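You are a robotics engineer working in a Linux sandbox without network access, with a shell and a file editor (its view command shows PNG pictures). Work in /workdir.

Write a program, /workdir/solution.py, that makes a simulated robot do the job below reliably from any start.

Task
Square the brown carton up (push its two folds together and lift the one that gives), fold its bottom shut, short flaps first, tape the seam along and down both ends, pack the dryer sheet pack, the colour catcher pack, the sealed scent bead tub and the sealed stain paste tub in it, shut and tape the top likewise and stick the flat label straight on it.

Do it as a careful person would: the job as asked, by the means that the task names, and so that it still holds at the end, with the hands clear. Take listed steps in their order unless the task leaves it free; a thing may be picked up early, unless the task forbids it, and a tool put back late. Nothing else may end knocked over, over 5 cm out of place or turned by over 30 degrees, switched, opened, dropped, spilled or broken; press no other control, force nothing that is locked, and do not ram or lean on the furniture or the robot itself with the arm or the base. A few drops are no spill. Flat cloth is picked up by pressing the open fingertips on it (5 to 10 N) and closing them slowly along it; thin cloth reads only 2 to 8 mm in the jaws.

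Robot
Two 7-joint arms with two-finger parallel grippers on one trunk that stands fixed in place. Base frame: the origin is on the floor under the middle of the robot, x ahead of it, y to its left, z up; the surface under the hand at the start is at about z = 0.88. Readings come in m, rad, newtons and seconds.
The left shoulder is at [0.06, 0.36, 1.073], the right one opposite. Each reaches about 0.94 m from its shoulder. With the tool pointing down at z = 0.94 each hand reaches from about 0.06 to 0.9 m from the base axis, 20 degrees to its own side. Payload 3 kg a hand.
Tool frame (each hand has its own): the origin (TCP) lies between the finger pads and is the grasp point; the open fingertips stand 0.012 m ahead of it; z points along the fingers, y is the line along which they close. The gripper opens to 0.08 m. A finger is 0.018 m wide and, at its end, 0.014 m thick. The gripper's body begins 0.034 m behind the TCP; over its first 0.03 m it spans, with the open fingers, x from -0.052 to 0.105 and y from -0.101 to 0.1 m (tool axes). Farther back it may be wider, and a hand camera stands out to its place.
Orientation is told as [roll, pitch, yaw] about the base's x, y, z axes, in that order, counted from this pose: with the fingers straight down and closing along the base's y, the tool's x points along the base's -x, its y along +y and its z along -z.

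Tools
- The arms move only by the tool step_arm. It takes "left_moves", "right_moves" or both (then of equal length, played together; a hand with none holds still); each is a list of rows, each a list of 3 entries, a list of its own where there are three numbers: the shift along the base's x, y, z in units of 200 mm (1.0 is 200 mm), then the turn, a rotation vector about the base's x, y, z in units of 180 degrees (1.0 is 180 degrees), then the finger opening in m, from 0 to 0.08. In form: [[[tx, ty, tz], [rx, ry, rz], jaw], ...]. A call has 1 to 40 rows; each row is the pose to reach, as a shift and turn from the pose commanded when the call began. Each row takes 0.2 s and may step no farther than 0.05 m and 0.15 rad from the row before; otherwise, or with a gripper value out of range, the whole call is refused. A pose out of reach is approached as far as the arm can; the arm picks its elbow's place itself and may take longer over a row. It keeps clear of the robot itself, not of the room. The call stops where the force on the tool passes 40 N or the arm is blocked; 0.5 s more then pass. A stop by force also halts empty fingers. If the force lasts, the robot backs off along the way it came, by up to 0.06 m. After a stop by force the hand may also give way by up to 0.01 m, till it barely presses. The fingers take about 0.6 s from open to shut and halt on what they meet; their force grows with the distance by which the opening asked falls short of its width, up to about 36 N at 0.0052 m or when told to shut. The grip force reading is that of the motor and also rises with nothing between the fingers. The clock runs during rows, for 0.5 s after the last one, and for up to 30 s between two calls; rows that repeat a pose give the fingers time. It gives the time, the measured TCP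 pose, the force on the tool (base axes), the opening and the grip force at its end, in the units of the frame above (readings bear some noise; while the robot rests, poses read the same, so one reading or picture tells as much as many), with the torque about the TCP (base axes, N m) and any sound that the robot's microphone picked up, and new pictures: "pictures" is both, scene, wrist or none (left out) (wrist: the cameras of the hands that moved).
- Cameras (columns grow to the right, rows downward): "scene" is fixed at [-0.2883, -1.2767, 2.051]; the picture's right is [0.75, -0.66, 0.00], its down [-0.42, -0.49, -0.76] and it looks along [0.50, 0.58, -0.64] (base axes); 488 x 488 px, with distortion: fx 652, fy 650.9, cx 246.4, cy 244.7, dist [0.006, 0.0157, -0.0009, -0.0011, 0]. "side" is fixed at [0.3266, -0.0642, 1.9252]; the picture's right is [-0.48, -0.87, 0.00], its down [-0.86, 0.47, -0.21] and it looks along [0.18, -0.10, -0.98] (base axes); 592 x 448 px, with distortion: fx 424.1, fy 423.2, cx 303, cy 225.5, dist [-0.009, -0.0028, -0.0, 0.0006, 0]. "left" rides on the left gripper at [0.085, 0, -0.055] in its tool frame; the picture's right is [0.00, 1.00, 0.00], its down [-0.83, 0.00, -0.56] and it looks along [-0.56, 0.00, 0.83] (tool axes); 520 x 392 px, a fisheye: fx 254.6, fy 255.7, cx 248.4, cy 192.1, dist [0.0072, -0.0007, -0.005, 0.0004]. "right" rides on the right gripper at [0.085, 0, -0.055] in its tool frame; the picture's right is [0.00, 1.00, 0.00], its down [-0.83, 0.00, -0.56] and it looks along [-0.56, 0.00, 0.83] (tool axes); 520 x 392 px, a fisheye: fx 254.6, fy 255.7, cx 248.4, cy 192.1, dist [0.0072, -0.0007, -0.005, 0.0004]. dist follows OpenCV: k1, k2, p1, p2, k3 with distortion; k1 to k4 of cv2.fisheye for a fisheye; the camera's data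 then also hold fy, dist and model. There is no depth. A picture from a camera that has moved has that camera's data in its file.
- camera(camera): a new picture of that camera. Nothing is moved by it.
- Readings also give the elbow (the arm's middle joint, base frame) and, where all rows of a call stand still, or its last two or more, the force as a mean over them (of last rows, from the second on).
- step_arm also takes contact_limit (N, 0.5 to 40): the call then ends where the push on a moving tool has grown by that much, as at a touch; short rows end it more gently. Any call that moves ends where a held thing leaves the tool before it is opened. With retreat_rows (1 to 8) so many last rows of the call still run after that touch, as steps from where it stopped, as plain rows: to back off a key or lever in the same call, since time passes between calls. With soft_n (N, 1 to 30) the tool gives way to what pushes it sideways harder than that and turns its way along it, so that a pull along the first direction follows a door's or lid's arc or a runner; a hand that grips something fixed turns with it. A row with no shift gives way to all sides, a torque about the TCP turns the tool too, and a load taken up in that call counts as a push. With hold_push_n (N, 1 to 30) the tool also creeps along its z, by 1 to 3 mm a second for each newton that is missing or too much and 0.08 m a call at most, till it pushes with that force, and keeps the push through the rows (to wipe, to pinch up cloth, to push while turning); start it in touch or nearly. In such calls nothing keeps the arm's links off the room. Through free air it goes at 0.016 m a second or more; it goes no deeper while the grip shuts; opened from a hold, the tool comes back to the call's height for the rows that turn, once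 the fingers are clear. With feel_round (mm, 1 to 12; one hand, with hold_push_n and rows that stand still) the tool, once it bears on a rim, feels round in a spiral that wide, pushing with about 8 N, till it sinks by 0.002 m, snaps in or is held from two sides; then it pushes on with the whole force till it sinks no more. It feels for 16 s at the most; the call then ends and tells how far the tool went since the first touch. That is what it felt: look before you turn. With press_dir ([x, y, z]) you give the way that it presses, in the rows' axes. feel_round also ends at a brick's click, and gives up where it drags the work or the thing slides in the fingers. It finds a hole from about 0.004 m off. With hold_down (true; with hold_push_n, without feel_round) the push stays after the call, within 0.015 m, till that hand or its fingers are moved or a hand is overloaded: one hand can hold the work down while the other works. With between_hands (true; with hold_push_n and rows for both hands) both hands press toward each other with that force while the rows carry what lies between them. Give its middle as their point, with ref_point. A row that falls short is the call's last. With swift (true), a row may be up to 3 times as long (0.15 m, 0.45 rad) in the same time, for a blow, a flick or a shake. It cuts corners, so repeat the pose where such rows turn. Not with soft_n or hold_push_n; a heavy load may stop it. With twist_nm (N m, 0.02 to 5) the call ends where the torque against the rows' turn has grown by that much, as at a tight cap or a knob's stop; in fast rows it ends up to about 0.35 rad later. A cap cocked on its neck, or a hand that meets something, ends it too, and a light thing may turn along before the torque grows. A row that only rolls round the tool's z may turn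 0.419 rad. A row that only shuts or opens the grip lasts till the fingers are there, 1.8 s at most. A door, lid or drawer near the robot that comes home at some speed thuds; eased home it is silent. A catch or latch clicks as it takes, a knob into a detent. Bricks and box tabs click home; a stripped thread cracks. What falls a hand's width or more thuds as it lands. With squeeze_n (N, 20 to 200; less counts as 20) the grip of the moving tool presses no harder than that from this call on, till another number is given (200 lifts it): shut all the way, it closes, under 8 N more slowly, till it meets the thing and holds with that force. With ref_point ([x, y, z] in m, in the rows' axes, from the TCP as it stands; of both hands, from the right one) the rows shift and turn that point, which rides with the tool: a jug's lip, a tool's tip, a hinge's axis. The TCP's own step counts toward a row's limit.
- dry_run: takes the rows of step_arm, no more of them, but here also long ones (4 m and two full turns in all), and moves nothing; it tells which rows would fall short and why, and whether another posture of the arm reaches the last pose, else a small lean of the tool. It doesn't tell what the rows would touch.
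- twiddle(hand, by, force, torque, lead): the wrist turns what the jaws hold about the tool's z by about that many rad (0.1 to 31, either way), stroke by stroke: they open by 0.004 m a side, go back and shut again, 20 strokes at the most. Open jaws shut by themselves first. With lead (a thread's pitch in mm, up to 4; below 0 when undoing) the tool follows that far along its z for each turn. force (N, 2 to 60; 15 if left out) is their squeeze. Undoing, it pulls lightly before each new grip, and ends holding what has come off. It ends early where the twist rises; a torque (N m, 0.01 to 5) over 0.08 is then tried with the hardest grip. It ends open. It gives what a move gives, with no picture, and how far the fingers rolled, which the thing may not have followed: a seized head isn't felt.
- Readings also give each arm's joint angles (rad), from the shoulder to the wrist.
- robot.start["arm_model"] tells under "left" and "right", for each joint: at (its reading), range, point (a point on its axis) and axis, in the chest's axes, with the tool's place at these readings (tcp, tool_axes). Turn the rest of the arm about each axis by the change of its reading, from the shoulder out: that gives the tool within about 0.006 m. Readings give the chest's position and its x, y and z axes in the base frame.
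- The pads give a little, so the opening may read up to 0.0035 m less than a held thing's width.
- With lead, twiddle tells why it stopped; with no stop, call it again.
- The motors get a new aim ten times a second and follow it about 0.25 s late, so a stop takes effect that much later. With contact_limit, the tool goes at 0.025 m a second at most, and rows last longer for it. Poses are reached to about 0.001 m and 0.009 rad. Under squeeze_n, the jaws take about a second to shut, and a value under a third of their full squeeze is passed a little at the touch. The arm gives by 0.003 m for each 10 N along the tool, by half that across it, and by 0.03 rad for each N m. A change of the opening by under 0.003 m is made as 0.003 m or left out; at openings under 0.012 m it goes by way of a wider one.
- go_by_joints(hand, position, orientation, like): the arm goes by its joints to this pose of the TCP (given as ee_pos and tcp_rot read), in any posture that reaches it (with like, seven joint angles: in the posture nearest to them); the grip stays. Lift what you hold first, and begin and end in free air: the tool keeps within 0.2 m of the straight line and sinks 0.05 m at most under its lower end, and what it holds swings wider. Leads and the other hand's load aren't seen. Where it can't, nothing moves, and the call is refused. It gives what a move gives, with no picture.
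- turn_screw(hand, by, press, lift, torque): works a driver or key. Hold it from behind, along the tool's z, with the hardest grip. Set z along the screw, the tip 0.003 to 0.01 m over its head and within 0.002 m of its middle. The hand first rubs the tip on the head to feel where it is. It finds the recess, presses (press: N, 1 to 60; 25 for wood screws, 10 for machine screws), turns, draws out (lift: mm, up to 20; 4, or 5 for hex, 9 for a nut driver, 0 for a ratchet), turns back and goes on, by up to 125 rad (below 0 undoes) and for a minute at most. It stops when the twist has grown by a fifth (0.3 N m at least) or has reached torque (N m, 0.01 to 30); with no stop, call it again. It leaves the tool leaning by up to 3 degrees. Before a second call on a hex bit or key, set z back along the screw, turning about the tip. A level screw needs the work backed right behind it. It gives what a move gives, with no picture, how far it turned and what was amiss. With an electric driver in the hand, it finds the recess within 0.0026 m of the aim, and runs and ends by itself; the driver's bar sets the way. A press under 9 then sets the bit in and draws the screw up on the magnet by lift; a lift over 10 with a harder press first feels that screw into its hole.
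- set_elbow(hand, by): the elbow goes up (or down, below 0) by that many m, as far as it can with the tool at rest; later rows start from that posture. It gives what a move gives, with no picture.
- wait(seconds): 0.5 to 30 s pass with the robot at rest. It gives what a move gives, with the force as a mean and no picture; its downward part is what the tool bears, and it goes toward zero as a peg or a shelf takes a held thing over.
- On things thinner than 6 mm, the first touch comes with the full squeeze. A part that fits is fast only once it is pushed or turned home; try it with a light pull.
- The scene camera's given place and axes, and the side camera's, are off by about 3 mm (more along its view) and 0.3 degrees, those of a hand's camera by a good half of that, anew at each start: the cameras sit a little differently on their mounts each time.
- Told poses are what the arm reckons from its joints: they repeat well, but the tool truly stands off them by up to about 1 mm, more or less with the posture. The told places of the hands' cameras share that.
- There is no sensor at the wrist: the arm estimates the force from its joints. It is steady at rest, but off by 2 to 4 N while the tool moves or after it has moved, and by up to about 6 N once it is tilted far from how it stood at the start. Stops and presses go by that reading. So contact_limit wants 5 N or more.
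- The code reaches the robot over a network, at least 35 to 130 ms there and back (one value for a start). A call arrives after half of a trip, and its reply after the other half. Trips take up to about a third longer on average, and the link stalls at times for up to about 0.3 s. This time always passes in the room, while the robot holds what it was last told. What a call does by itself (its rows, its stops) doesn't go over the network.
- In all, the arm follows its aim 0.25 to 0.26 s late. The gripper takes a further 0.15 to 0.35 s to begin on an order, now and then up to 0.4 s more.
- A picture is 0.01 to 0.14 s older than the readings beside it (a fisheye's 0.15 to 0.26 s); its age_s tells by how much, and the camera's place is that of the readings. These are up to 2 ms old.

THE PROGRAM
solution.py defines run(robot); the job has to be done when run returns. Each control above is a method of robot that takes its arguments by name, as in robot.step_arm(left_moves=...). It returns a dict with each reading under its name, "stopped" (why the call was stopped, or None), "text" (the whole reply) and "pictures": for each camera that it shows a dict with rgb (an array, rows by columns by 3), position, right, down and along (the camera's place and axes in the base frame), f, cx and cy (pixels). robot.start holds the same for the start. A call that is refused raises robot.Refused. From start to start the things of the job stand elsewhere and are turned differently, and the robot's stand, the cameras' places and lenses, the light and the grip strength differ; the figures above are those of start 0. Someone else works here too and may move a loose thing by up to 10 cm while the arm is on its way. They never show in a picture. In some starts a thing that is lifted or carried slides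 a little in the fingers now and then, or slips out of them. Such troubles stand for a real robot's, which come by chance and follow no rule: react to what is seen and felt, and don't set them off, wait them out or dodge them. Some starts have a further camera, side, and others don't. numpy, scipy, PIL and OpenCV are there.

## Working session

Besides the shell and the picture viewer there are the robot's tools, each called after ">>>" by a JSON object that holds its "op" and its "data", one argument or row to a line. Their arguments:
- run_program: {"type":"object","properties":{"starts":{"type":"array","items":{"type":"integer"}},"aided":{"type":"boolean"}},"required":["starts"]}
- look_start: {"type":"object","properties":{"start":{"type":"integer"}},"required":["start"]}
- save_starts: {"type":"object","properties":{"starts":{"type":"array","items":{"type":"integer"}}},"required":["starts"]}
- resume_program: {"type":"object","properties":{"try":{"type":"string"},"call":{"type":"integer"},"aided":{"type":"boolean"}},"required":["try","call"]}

Start 0 reads:
clock: 0.0
left_ee_pos: [0.4788, 0.0781, 1.1828]
left_tcp_rot: [0.0, 0.002, 0.0]
left_wrist_force: [0.0, 0.0, 0.0]
left_torque: [0.0, 0.0, 0.0]
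left_gripper_width: 0.08
left_grip_force: 0.0
left_joint angles: [-0.346, -0.281, 0.834, 1.979, 0.213, 1.361, 0.422]
left_elbow: [0.0481, 0.291, 1.3919]
right_ee_pos: [0.4728, -0.3684, 1.2181]
right_tcp_rot: [0.002, 0.0, -0.002]
right_wrist_force: [0.0, 0.0, 0.0]
right_torque: [0.0, 0.0, 0.0]
right_gripper_width: 0.08
right_grip_force: 0.0
right_joint angles: [0.04, -0.463, -0.049, 2.161, -0.021, 1.442, 0.002]
right_elbow: [-0.0068, -0.3669, 1.3928]
chest position: [0.0, -0.0, 1.0731]
chest axes: [[1.0, 0.0004, 0.0], [-0.0004, 1.0, 0.0], [0.0, 0.0, 1.0]]
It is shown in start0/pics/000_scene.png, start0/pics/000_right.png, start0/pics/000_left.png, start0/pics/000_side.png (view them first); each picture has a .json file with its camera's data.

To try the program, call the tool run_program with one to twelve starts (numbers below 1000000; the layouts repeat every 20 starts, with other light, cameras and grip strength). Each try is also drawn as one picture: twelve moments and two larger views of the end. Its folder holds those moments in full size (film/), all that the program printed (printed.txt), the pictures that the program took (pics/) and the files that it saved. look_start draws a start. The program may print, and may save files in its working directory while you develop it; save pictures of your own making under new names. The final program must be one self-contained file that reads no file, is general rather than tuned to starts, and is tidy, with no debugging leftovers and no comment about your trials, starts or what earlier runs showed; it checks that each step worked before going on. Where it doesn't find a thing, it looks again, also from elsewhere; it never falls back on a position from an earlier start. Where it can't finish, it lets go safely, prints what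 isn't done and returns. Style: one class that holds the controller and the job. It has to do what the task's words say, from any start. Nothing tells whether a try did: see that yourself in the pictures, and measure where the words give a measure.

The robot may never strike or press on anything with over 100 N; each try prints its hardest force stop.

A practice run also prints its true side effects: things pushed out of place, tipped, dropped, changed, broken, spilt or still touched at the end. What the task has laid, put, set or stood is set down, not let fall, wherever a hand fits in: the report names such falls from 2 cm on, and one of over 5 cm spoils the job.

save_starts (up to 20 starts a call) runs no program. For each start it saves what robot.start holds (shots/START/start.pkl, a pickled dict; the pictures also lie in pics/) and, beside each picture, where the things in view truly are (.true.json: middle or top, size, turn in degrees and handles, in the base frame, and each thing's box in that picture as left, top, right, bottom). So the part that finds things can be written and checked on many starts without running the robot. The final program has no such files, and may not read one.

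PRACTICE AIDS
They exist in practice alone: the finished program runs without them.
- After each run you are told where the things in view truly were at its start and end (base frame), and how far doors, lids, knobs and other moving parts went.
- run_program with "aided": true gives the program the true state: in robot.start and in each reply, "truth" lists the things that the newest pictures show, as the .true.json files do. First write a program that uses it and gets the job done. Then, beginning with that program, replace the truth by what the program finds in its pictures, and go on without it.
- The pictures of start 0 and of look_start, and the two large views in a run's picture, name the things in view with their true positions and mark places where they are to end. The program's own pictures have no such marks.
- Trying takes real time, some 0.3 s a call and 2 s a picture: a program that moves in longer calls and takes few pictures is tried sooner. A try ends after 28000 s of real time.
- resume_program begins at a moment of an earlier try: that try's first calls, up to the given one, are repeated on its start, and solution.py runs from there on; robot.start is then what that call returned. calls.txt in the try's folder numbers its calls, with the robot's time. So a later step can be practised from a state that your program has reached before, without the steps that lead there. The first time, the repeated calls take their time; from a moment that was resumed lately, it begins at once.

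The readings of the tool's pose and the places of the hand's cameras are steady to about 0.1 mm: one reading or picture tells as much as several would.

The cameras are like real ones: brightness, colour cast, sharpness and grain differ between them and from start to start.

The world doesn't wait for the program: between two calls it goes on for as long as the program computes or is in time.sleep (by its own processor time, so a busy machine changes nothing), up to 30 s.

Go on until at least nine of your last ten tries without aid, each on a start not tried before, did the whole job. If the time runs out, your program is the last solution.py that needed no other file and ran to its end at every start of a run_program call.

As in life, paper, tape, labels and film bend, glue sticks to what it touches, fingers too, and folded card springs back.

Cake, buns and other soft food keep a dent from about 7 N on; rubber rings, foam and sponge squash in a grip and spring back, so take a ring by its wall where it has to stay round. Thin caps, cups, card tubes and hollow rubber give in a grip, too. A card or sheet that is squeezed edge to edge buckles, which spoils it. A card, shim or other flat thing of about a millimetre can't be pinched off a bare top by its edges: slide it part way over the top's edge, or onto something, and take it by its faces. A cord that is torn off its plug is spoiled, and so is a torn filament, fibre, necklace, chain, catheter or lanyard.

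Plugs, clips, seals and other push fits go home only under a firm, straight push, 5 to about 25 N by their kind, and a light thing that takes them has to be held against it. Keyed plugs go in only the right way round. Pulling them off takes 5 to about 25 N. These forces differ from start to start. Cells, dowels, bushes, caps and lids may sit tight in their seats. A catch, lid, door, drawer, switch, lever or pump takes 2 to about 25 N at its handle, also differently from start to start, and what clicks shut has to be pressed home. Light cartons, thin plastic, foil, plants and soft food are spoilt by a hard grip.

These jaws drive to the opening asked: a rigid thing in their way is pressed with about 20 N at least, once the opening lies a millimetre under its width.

```bash
cd /workdir; ls -laR . | head -50; cat start0/pics/*.json; nproc; free -g
```

```text
.:
total 16
drwxr-xr-x  4 agent agent 4096 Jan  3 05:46 .
drwxr-xr-x 22 root  root  4096 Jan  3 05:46 ..
drwxr-xr-x  2 agent agent 4096 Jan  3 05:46 pics
drwxr-xr-x  3 agent agent 4096 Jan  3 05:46 start0

./pics:
total 8
drwxr-xr-x 2 agent agent 4096 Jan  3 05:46 .
drwxr-xr-x 4 agent agent 4096 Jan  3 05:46 ..

./start0:
total 12
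drwxr-xr-x 3 agent agent 4096 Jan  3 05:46 .
drwxr-xr-x 4 agent agent 4096 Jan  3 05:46 ..
drwxr-xr-x 2 agent agent 4096 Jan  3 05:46 pics

./start0/pics:
total 1380
drwxr-xr-x 2 agent agent   4096 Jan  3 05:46 .
drwxr-xr-x 3 agent agent   4096 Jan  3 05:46 ..
-rw-r--r-- 1 agent agent    273 Jan  1  1970 000_left.json
-rw-r--r-- 1 agent agent 303754 Jan  1  1970 000_left.png
-rw-r--r-- 1 agent agent    272 Jan  1  1970 000_right.json
-rw-r--r-- 1 agent agent 300947 Jan  1  1970 000_right.png
-rw-r--r-- 1 agent agent    277 Jan  1  1970 000_scene.json
-rw-r--r-- 1 agent agent 375260 Jan  1  1970 000_scene.png
-rw-r--r-- 1 agent agent    276 Jan  1  1970 000_side.json
-rw-r--r-- 1 agent agent 397648 Jan  1  1970 000_side.png
{"position": [0.3943, 0.0771, 1.2373], "right": [0.0017, 1.0, -0.0005], "down": [0.8279, -0.0011, 0.5608], "along": [0.5608, -0.0013, -0.8279], "f": 254.6, "cx": 248.4, "cy": 192.1, "fy": 255.7, "dist": [0.0072, -0.0007, -0.005, 0.0004], "model": "fisheye", "age_s": 0.181}{"position": [0.3874, -0.3681, 1.2734], "right": [0.0038, 1.0, 0.0013], "down": [0.8264, -0.0039, 0.5631], "along": [0.5631, -0.001, -0.8264], "f": 254.6, "cx": 248.4, "cy": 192.1, "fy": 255.7, "dist": [0.0072, -0.0007, -0.005, 0.0004], "model": "fisheye", "age_s": 0.164}{"position": [-0.2883, -1.2767, 2.051], "right": [0.7535, -0.6575, 0.0], "down": [-0.4235, -0.4853, -0.7649], "along": [0.5029, 0.5764, -0.6441], "f": 652.0, "cx": 246.4, "cy": 244.7, "fy": 650.9, "dist": [0.006, 0.0157, -0.0009, -0.0011, 0], "model": "radial", "age_s": 0.072}{"position": [0.3266, -0.0642, 1.9252], "right": [-0.4843, -0.8749, 0.0], "down": [-0.8562, 0.4739, -0.2055], "along": [0.1798, -0.0995, -0.9786], "f": 424.1, "cx": 303.0, "cy": 225.5, "fy": 423.2, "dist": [-0.009, -0.0028, -0.0, 0.0006, 0], "model":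 "radial", "age_s": 0.077}2
               total        used        free      shared  buff/cache   available
Mem:               3           0           3           0           0           3
Swap:              0           0           0
```

View /workdir/start0/pics/000_scene.png

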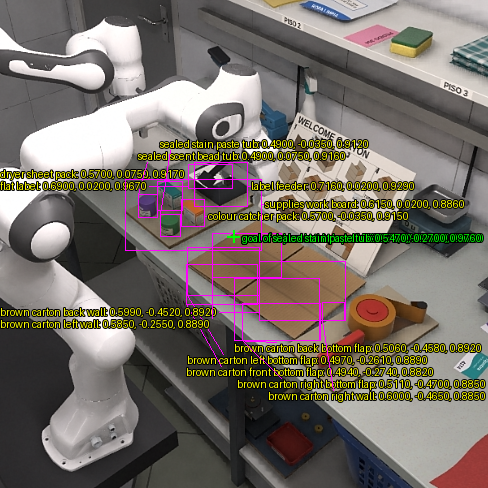

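View /workdir/start0/pics/000_side.png

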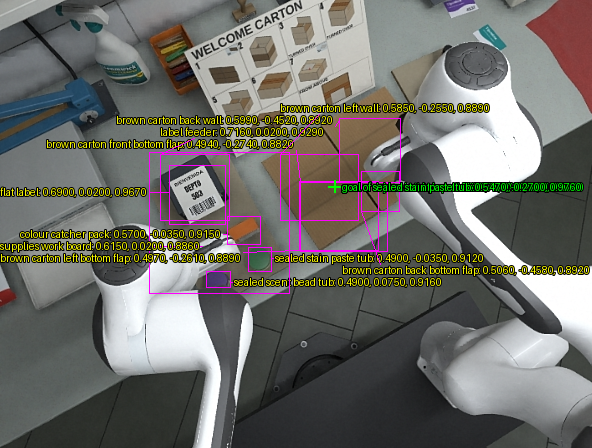

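View /workdir/start0/pics/000_left.png

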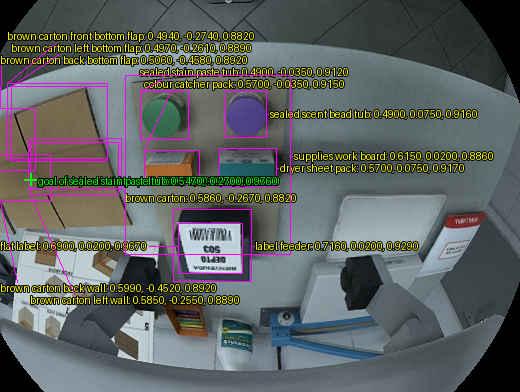

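View /workdir/start0/pics/000_right.png

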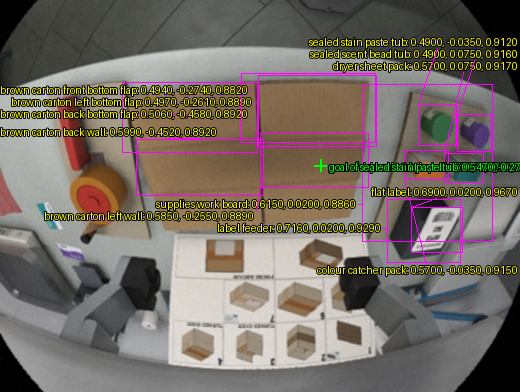

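>>> {"op": "save_starts", "data": {
  "starts": [0,1,2,3,4,5,6,7,8,9,10,11,12,13,14,15,16,17,18,19]
}}

```text
shots/0: start.pkl, pics/000_scene.true.json, pics/000_right.true.json, pics/000_left.true.json, pics/000_side.true.json
shots/1: start.pkl, pics/000_scene.true.json, pics/000_right.true.json, pics/000_left.true.json, pics/000_side.true.json
shots/2: start.pkl, pics/000_scene.true.json, pics/000_right.true.json, pics/000_left.true.json, pics/000_side.true.json
shots/3: start.pkl, pics/000_scene.true.json, pics/000_right.true.json, pics/000_left.true.json, pics/000_side.true.json
shots/4: start.pkl, pics/000_scene.true.json, pics/000_right.true.json, pics/000_left.true.json, pics/000_side.true.json
shots/5: start.pkl, pics/000_scene.true.json, pics/000_right.true.json, pics/000_left.true.json, pics/000_side.true.json
shots/6: start.pkl, pics/000_scene.true.json, pics/000_right.true.json, pics/000_left.true.json, pics/000_side.true.json
shots/7: start.pkl, pics/000_scene.true.json, pics/000_right.true.json, pics/000_left.true.json, pics/000_side.true.json
shots/8: start.pkl, pics/000_scene.true.json, pics/000_right.true.json, pics/000_left.true.json, pics/000_side.true.json
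shots/9: start.pkl, pics/000_scene.true.json, pics/000_right.true.json, pics/000_left.true.json, pics/000_side.true.json
shots/10: start.pkl, pics/000_scene.true.json, pics/000_right.true.json, pics/000_left.true.json, pics/000_side.true.json
shots/11: start.pkl, pics/000_scene.true.json, pics/000_right.true.json, pics/000_left.true.json, pics/000_side.true.json
shots/12: start.pkl, pics/000_scene.true.json, pics/000_right.true.json, pics/000_left.true.json, pics/000_side.true.json
shots/13: start.pkl, pics/000_scene.true.json, pics/000_right.true.json, pics/000_left.true.json, pics/000_side.true.json
shots/14: start.pkl, pics/000_scene.true.json, pics/000_right.true.json, pics/000_left.true.json, pics/000_side.true.json
shots/15: start.pkl, pics/000_scene.true.json, pics/000_right.true.json, pics/000_left.true.json, pics/000_side.true.json
shots/16: start.pkl, pics/000_scene.true.json, pics/000_right.true.json, pics/000_left.true.json, pics/000_side.true.json
shots/17: start.pkl, pics/000_scene.true.json, pics/000_right.true.json, pics/000_left.true.json, pics/000_side.true.json
shots/18: start.pkl, pics/000_scene.true.json, pics/000_right.true.json, pics/000_left.true.json, pics/000_side.true.json
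shots/19: start.pkl, pics/000_scene.true.json, pics/000_right.true.json, pics/000_left.true.json, pics/000_side.true.json
```

```bash
cd /workdir; ls shots/0/pics; cat shots/0/pics/000_scene.true.json; echo; python3 -c "
import pickle
d=pickle.load(open('shots/0/start.pkl','rb'))
for k,v in d.items():
    if k!='pictures': print(k,v)
for k,v in d['pictures'].items():
    print(k,{a:(b if a!='rgb' else b.shape) for a,b in v.items()})
"; python3 -V; pip list 2>/dev/null
```

```text
000_left.json
000_left.png
000_left.true.json
000_right.json
000_right.png
000_right.true.json
000_scene.json
000_scene.png
000_scene.true.json
000_side.json
000_side.png
000_side.true.json
{"time_s": 0.0, "things": [{"name": "brown carton", "centre": [0.586, -0.267, 0.882], "size": [0.21, 0.091, 0.004], "yaw": -86.0, "tilt": 0, "foot_top_z": [0.88, 0.884]}, {"name": "dryer sheet pack", "centre": [0.57, 0.075, 0.917], "size": [0.075, 0.036, 0.05], "yaw": -90.0, "tilt": 0, "foot_top_z": [0.892, 0.942], "box": [157, 181, 182, 210]}, {"name": "brown carton inside", "top": [0.547, -0.27, 0.976], "size": [0.198, 0.173], "yaw": -86.0}, {"name": "colour catcher pack", "centre": [0.57, -0.035, 0.915], "size": [0.07, 0.032, 0.046], "yaw": -90.0, "tilt": 0, "foot_top_z": [0.892, 0.938], "box": [181, 199, 204, 226]}, {"name": "sealed scent bead tub", "centre": [0.49, 0.075, 0.916], "size": [0.049, 0.049, 0.048], "yaw": -90.0, "tilt": 0, "foot_top_z": [0.892, 0.94], "box": [138, 194, 157, 217]}, {"name": "sealed stain paste tub", "centre": [0.49, -0.035, 0.912], "size": [0.053, 0.053, 0.04], "yaw": -90.0, "tilt": 0, "foot_top_z": [0.892, 0.932], "box": [160, 214, 180, 236]}, {"name": "flat label", "centre": [0.69, 0.02, 0.967], "size": [0.091, 0.114, 0.0], "yaw": -90.0, "tilt": 0, "foot_top_z": [0.966, 0.968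], "box": [188, 164, 232, 188]}, {"name": "supplies work board", "centre": [0.615, 0.02, 0.886], "size": [0.22, 0.34, 0.012], "yaw": -90.0, "tilt": 0, "foot_top_z": [0.88, 0.892], "box": [125, 179, 261, 250]}, {"name": "brown carton back bottom flap", "centre": [0.506, -0.458, 0.892], "handles": [[0.47, -0.495, 0.892]], "moves": "turns", "axis": [0.07, -1.0, 0.0], "pivot": [0.553, -0.455, 0.892], "now": 0.0, "shut_open": [90.0, 0.0], "box": [234, 278, 319, 340]}, {"name": "brown carton left bottom flap", "centre": [0.497, -0.261, 0.889], "handles": [[0.46, -0.293, 0.89]], "moves": "turns", "axis": [0.07, -1.0, 0.03], "pivot": [0.544, -0.258, 0.889], "now": 0.0, "shut_open": [90.0, 0.0], "box": [187, 247, 259, 295]}, {"name": "brown carton front bottom flap", "centre": [0.494, -0.274, 0.882], "handles": [[0.453, -0.242, 0.882]], "moves": "turns", "axis": [-0.07, 1.0, 0.0], "pivot": [0.54, -0.27, 0.882], "now": 0.0, "shut_open": [90.0, 0.0], "box": [186, 264, 257, 304]}, {"name": "brown carton right bottom flap", "centre": [0.511, -0.47, 0.885], "handles": [[0.471, -0.443, 0.884]], "moves": "turns", "axis": [-0.07, 1.0, -0.03], "pivot": [0.558, -0.467, 0.885], "now": -0.0, "shut_open": [90.0, 0.0], "box": [242, 303, 320, 340]}, {"name": "label feeder", "centre": [0.716, 0.02, 0.929], "size": [0.12, 0.118, 0.075], "yaw": -90.0, "tilt": 0, "foot_top_z": [0.892, 0.967], "box": [194, 162, 247, 206]}, {"name": "brown carton back wall", "centre": [0.599, -0.452, 0.892], "moves": "turns", "axis": [-1.0, -0.07, 0.0], "pivot": [0.606, -0.556, 0.89], "now": 178.0, "shut_open": [90.0, 0.0], "box": [259, 261, 345, 320]}, {"name": "brown carton left wall", "centre": [0.585, -0.255, 0.889], "moves": "turns", "axis": [-1.0, -0.07, 0.0], "pivot": [0.592, -0.347, 0.89], "now": 2.0, "shut_open":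 [90.0, 0.0], "box": [212, 233, 281, 277]}, {"name": "brown carton right wall", "centre": [0.6, -0.465, 0.885], "moves": "turns", "axis": [-1.0, -0.07, 0.0], "pivot": [0.593, -0.372, 0.883], "now": 2.0, "shut_open": [90.0, 0.0], "box": [322, 302, 344, 320]}]}
stopped None
text clock: 0.0
left_ee_pos: [0.4788, 0.0781, 1.1828]
left_tcp_rot: [0.0, 0.002, 0.0]
left_wrist_force: [0.0, 0.0, 0.0]
left_torque: [0.0, 0.0, 0.0]
left_gripper_width: 0.08
left_grip_force: 0.0
left_joint angles: [-0.346, -0.281, 0.834, 1.979, 0.213, 1.361, 0.422]
left_elbow: [0.0481, 0.291, 1.3919]
right_ee_pos: [0.4728, -0.3684, 1.2181]
right_tcp_rot: [0.002, 0.0, -0.002]
right_wrist_force: [0.0, 0.0, 0.0]
right_torque: [0.0, 0.0, 0.0]
right_gripper_width: 0.08
right_grip_force: 0.0
right_joint angles: [0.04, -0.463, -0.049, 2.161, -0.021, 1.442, 0.002]
right_elbow: [-0.0068, -0.3669, 1.3928]
chest position: [0.0, -0.0, 1.0731]
chest axes: [[1.0, 0.0004, 0.0], [-0.0004, 1.0, 0.0], [0.0, 0.0, 1.0]]
clock 0.0
left_ee_pos [0.4788, 0.0781, 1.1828]
left_tcp_rot [0.0, 0.002, 0.0]
left_wrist_force [0.0, 0.0, 0.0]
left_torque [0.0, 0.0, 0.0]
left_gripper_width 0.08
left_grip_force 0.0
left_joint angles [-0.346, -0.281, 0.834, 1.979, 0.213, 1.361, 0.422]
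left_elbow [0.0481, 0.291, 1.3919]
right_ee_pos [0.4728, -0.3684, 1.2181]
right_tcp_rot [0.002, 0.0, -0.002]
right_wrist_force [0.0, 0.0, 0.0]
right_torque [0.0, 0.0, 0.0]
right_gripper_width 0.08
right_grip_force 0.0
right_joint angles [0.04, -0.463, -0.049, 2.161, -0.021, 1.442, 0.002]
right_elbow [-0.0068, -0.3669, 1.3928]
chest position [0.0, -0.0, 1.0731]
chest axes [[1.0, 0.0004, 0.0], [-0.0004, 1.0, 0.0], [0.0, 0.0, 1.0]]
arm_model {'left': {'at': [-0.34558, -0.2817, 0.83374, 1.97955, 0.21258, 1.36048, 0.4222], 'range': [[-2.86234, 2.86234], [-1.72788, 1.72788], [-2.86234, 2.86234], [0.10472, 3.03687], [-2.86234, 2.86234], [-0.57596, 3.12414], [-3.64774, 2.07694]], 'point': [[0.06, 0.36, 0.0], [0.06, 0.36, 0.0], [-0.0226, 0.3303, 0.3035], [0.0482, 0.2908, 0.319], [0.3988, 0.1139, 0.317], [0.3988, 0.1139, 0.317], [0.4789, 0.0779, 0.2099]], 'axis': [[0.0, 0.0, -1.0], [-0.3387, 0.9409, 0.0], [0.2615, 0.0941, -0.9606], [0.4416, 0.8733, 0.2058], [-0.8915, 0.4012, 0.2104], [0.4103, 0.9119, -0.0005], [0.0018, -0.0002, 1.0]], 'slides': [False, False, False, False, False, False, False], 'tcp': [0.4787, 0.0779, 0.1099], 'tool_axes': [[-1.0, 0.0006, 0.0018], [0.0006, 1.0, 0.0002], [-0.0018, 0.0002, -1.0]]}, 'right': {'at': [0.04032, -0.46199, -0.04904, 2.16142, -0.02007, 1.44112, 0.00192], 'range': [[-2.86234, 2.86234], [-1.72788, 1.72788], [-2.86234, 2.86234], [0.10472, 3.03687], [-2.86234, 2.86234], [-0.57596, 3.12414], [-3.64774, 2.07694]], 'point': [[0.06, -0.36, 0.0], [0.06, -0.36, 0.0], [-0.0807, -0.3657, 0.2829], [-0.0069, -0.3667, 0.3196], [0.3846, -0.3688, 0.352], [0.3846, -0.3688, 0.352], [0.4726, -0.3687, 0.245]], 'axis': [[0.0, 0.0, 1.0], [-0.0403, 0.9992, 0.0], [-0.4454, -0.0179, 0.8952], [0.0036, 0.9998, 0.0218], [0.9917, -0.0007, -0.1287], [0.001, 1.0, 0.0018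], [0.0006, 0.0018, -1.0]], 'slides': [False, False, False, False, False, False, False], 'tcp': [0.4727, -0.3685, 0.145], 'tool_axes': [[-1.0, 0.0029, -0.0006], [0.0029, 1.0, 0.0018], [0.0006, 0.0018, -1.0]]}}
scene {'position': array([-0.2883, -1.2767,  2.051 ]), 'right': array([ 0.7535, -0.6575,  0.    ]), 'down': array([-0.4235, -0.4853, -0.7649]), 'along': array([ 0.5029,  0.5764, -0.6441]), 'f': 652.0, 'cx': 246.4, 'cy': 244.7, 'fy': 650.9, 'dist': array([ 0.006 ,  0.0157, -0.0009, -0.0011,  0.    ]), 'model': 'radial', 'age_s': 0.072, 'rgb': (488, 488, 3)}
right {'position': array([ 0.3874, -0.3681,  1.2734]), 'right': array([0.0038, 1.    , 0.0013]), 'down': array([ 0.8264, -0.0039,  0.5631]), 'along': array([ 0.5631, -0.001 , -0.8264]), 'f': 254.6, 'cx': 248.4, 'cy': 192.1, 'fy': 255.7, 'dist': array([ 0.0072, -0.0007, -0.005 ,  0.0004]), 'model': 'fisheye', 'age_s': 0.164, 'rgb': (392, 520, 3)}
left {'position': array([0.3943, 0.0771, 1.2373]), 'right': array([ 1.7e-03,  1.0e+00, -5.0e-04]), 'down': array([ 0.8279, -0.0011,  0.5608]), 'along': array([ 0.5608, -0.0013, -0.8279]), 'f': 254.6, 'cx': 248.4, 'cy': 192.1, 'fy': 255.7, 'dist': array([ 0.0072, -0.0007, -0.005 ,  0.0004]), 'model': 'fisheye', 'age_s': 0.181, 'rgb': (392, 520, 3)}
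side {'position': array([ 0.3266, -0.0642,  1.9252]), 'right': array([-0.4843, -0.8749,  0.    ]), 'down': array([-0.8562,  0.4739, -0.2055]), 'along': array([ 0.1798, -0.0995, -0.9786]), 'f': 424.1, 'cx': 303.0, 'cy': 225.5, 'fy': 423.2, 'dist': array([-0.009 , -0.0028, -0.    ,  0.0006,  0.    ]), 'model': 'radial', 'age_s': 0.077, 'rgb': (448, 592, 3)}
Python 3.13.15
```

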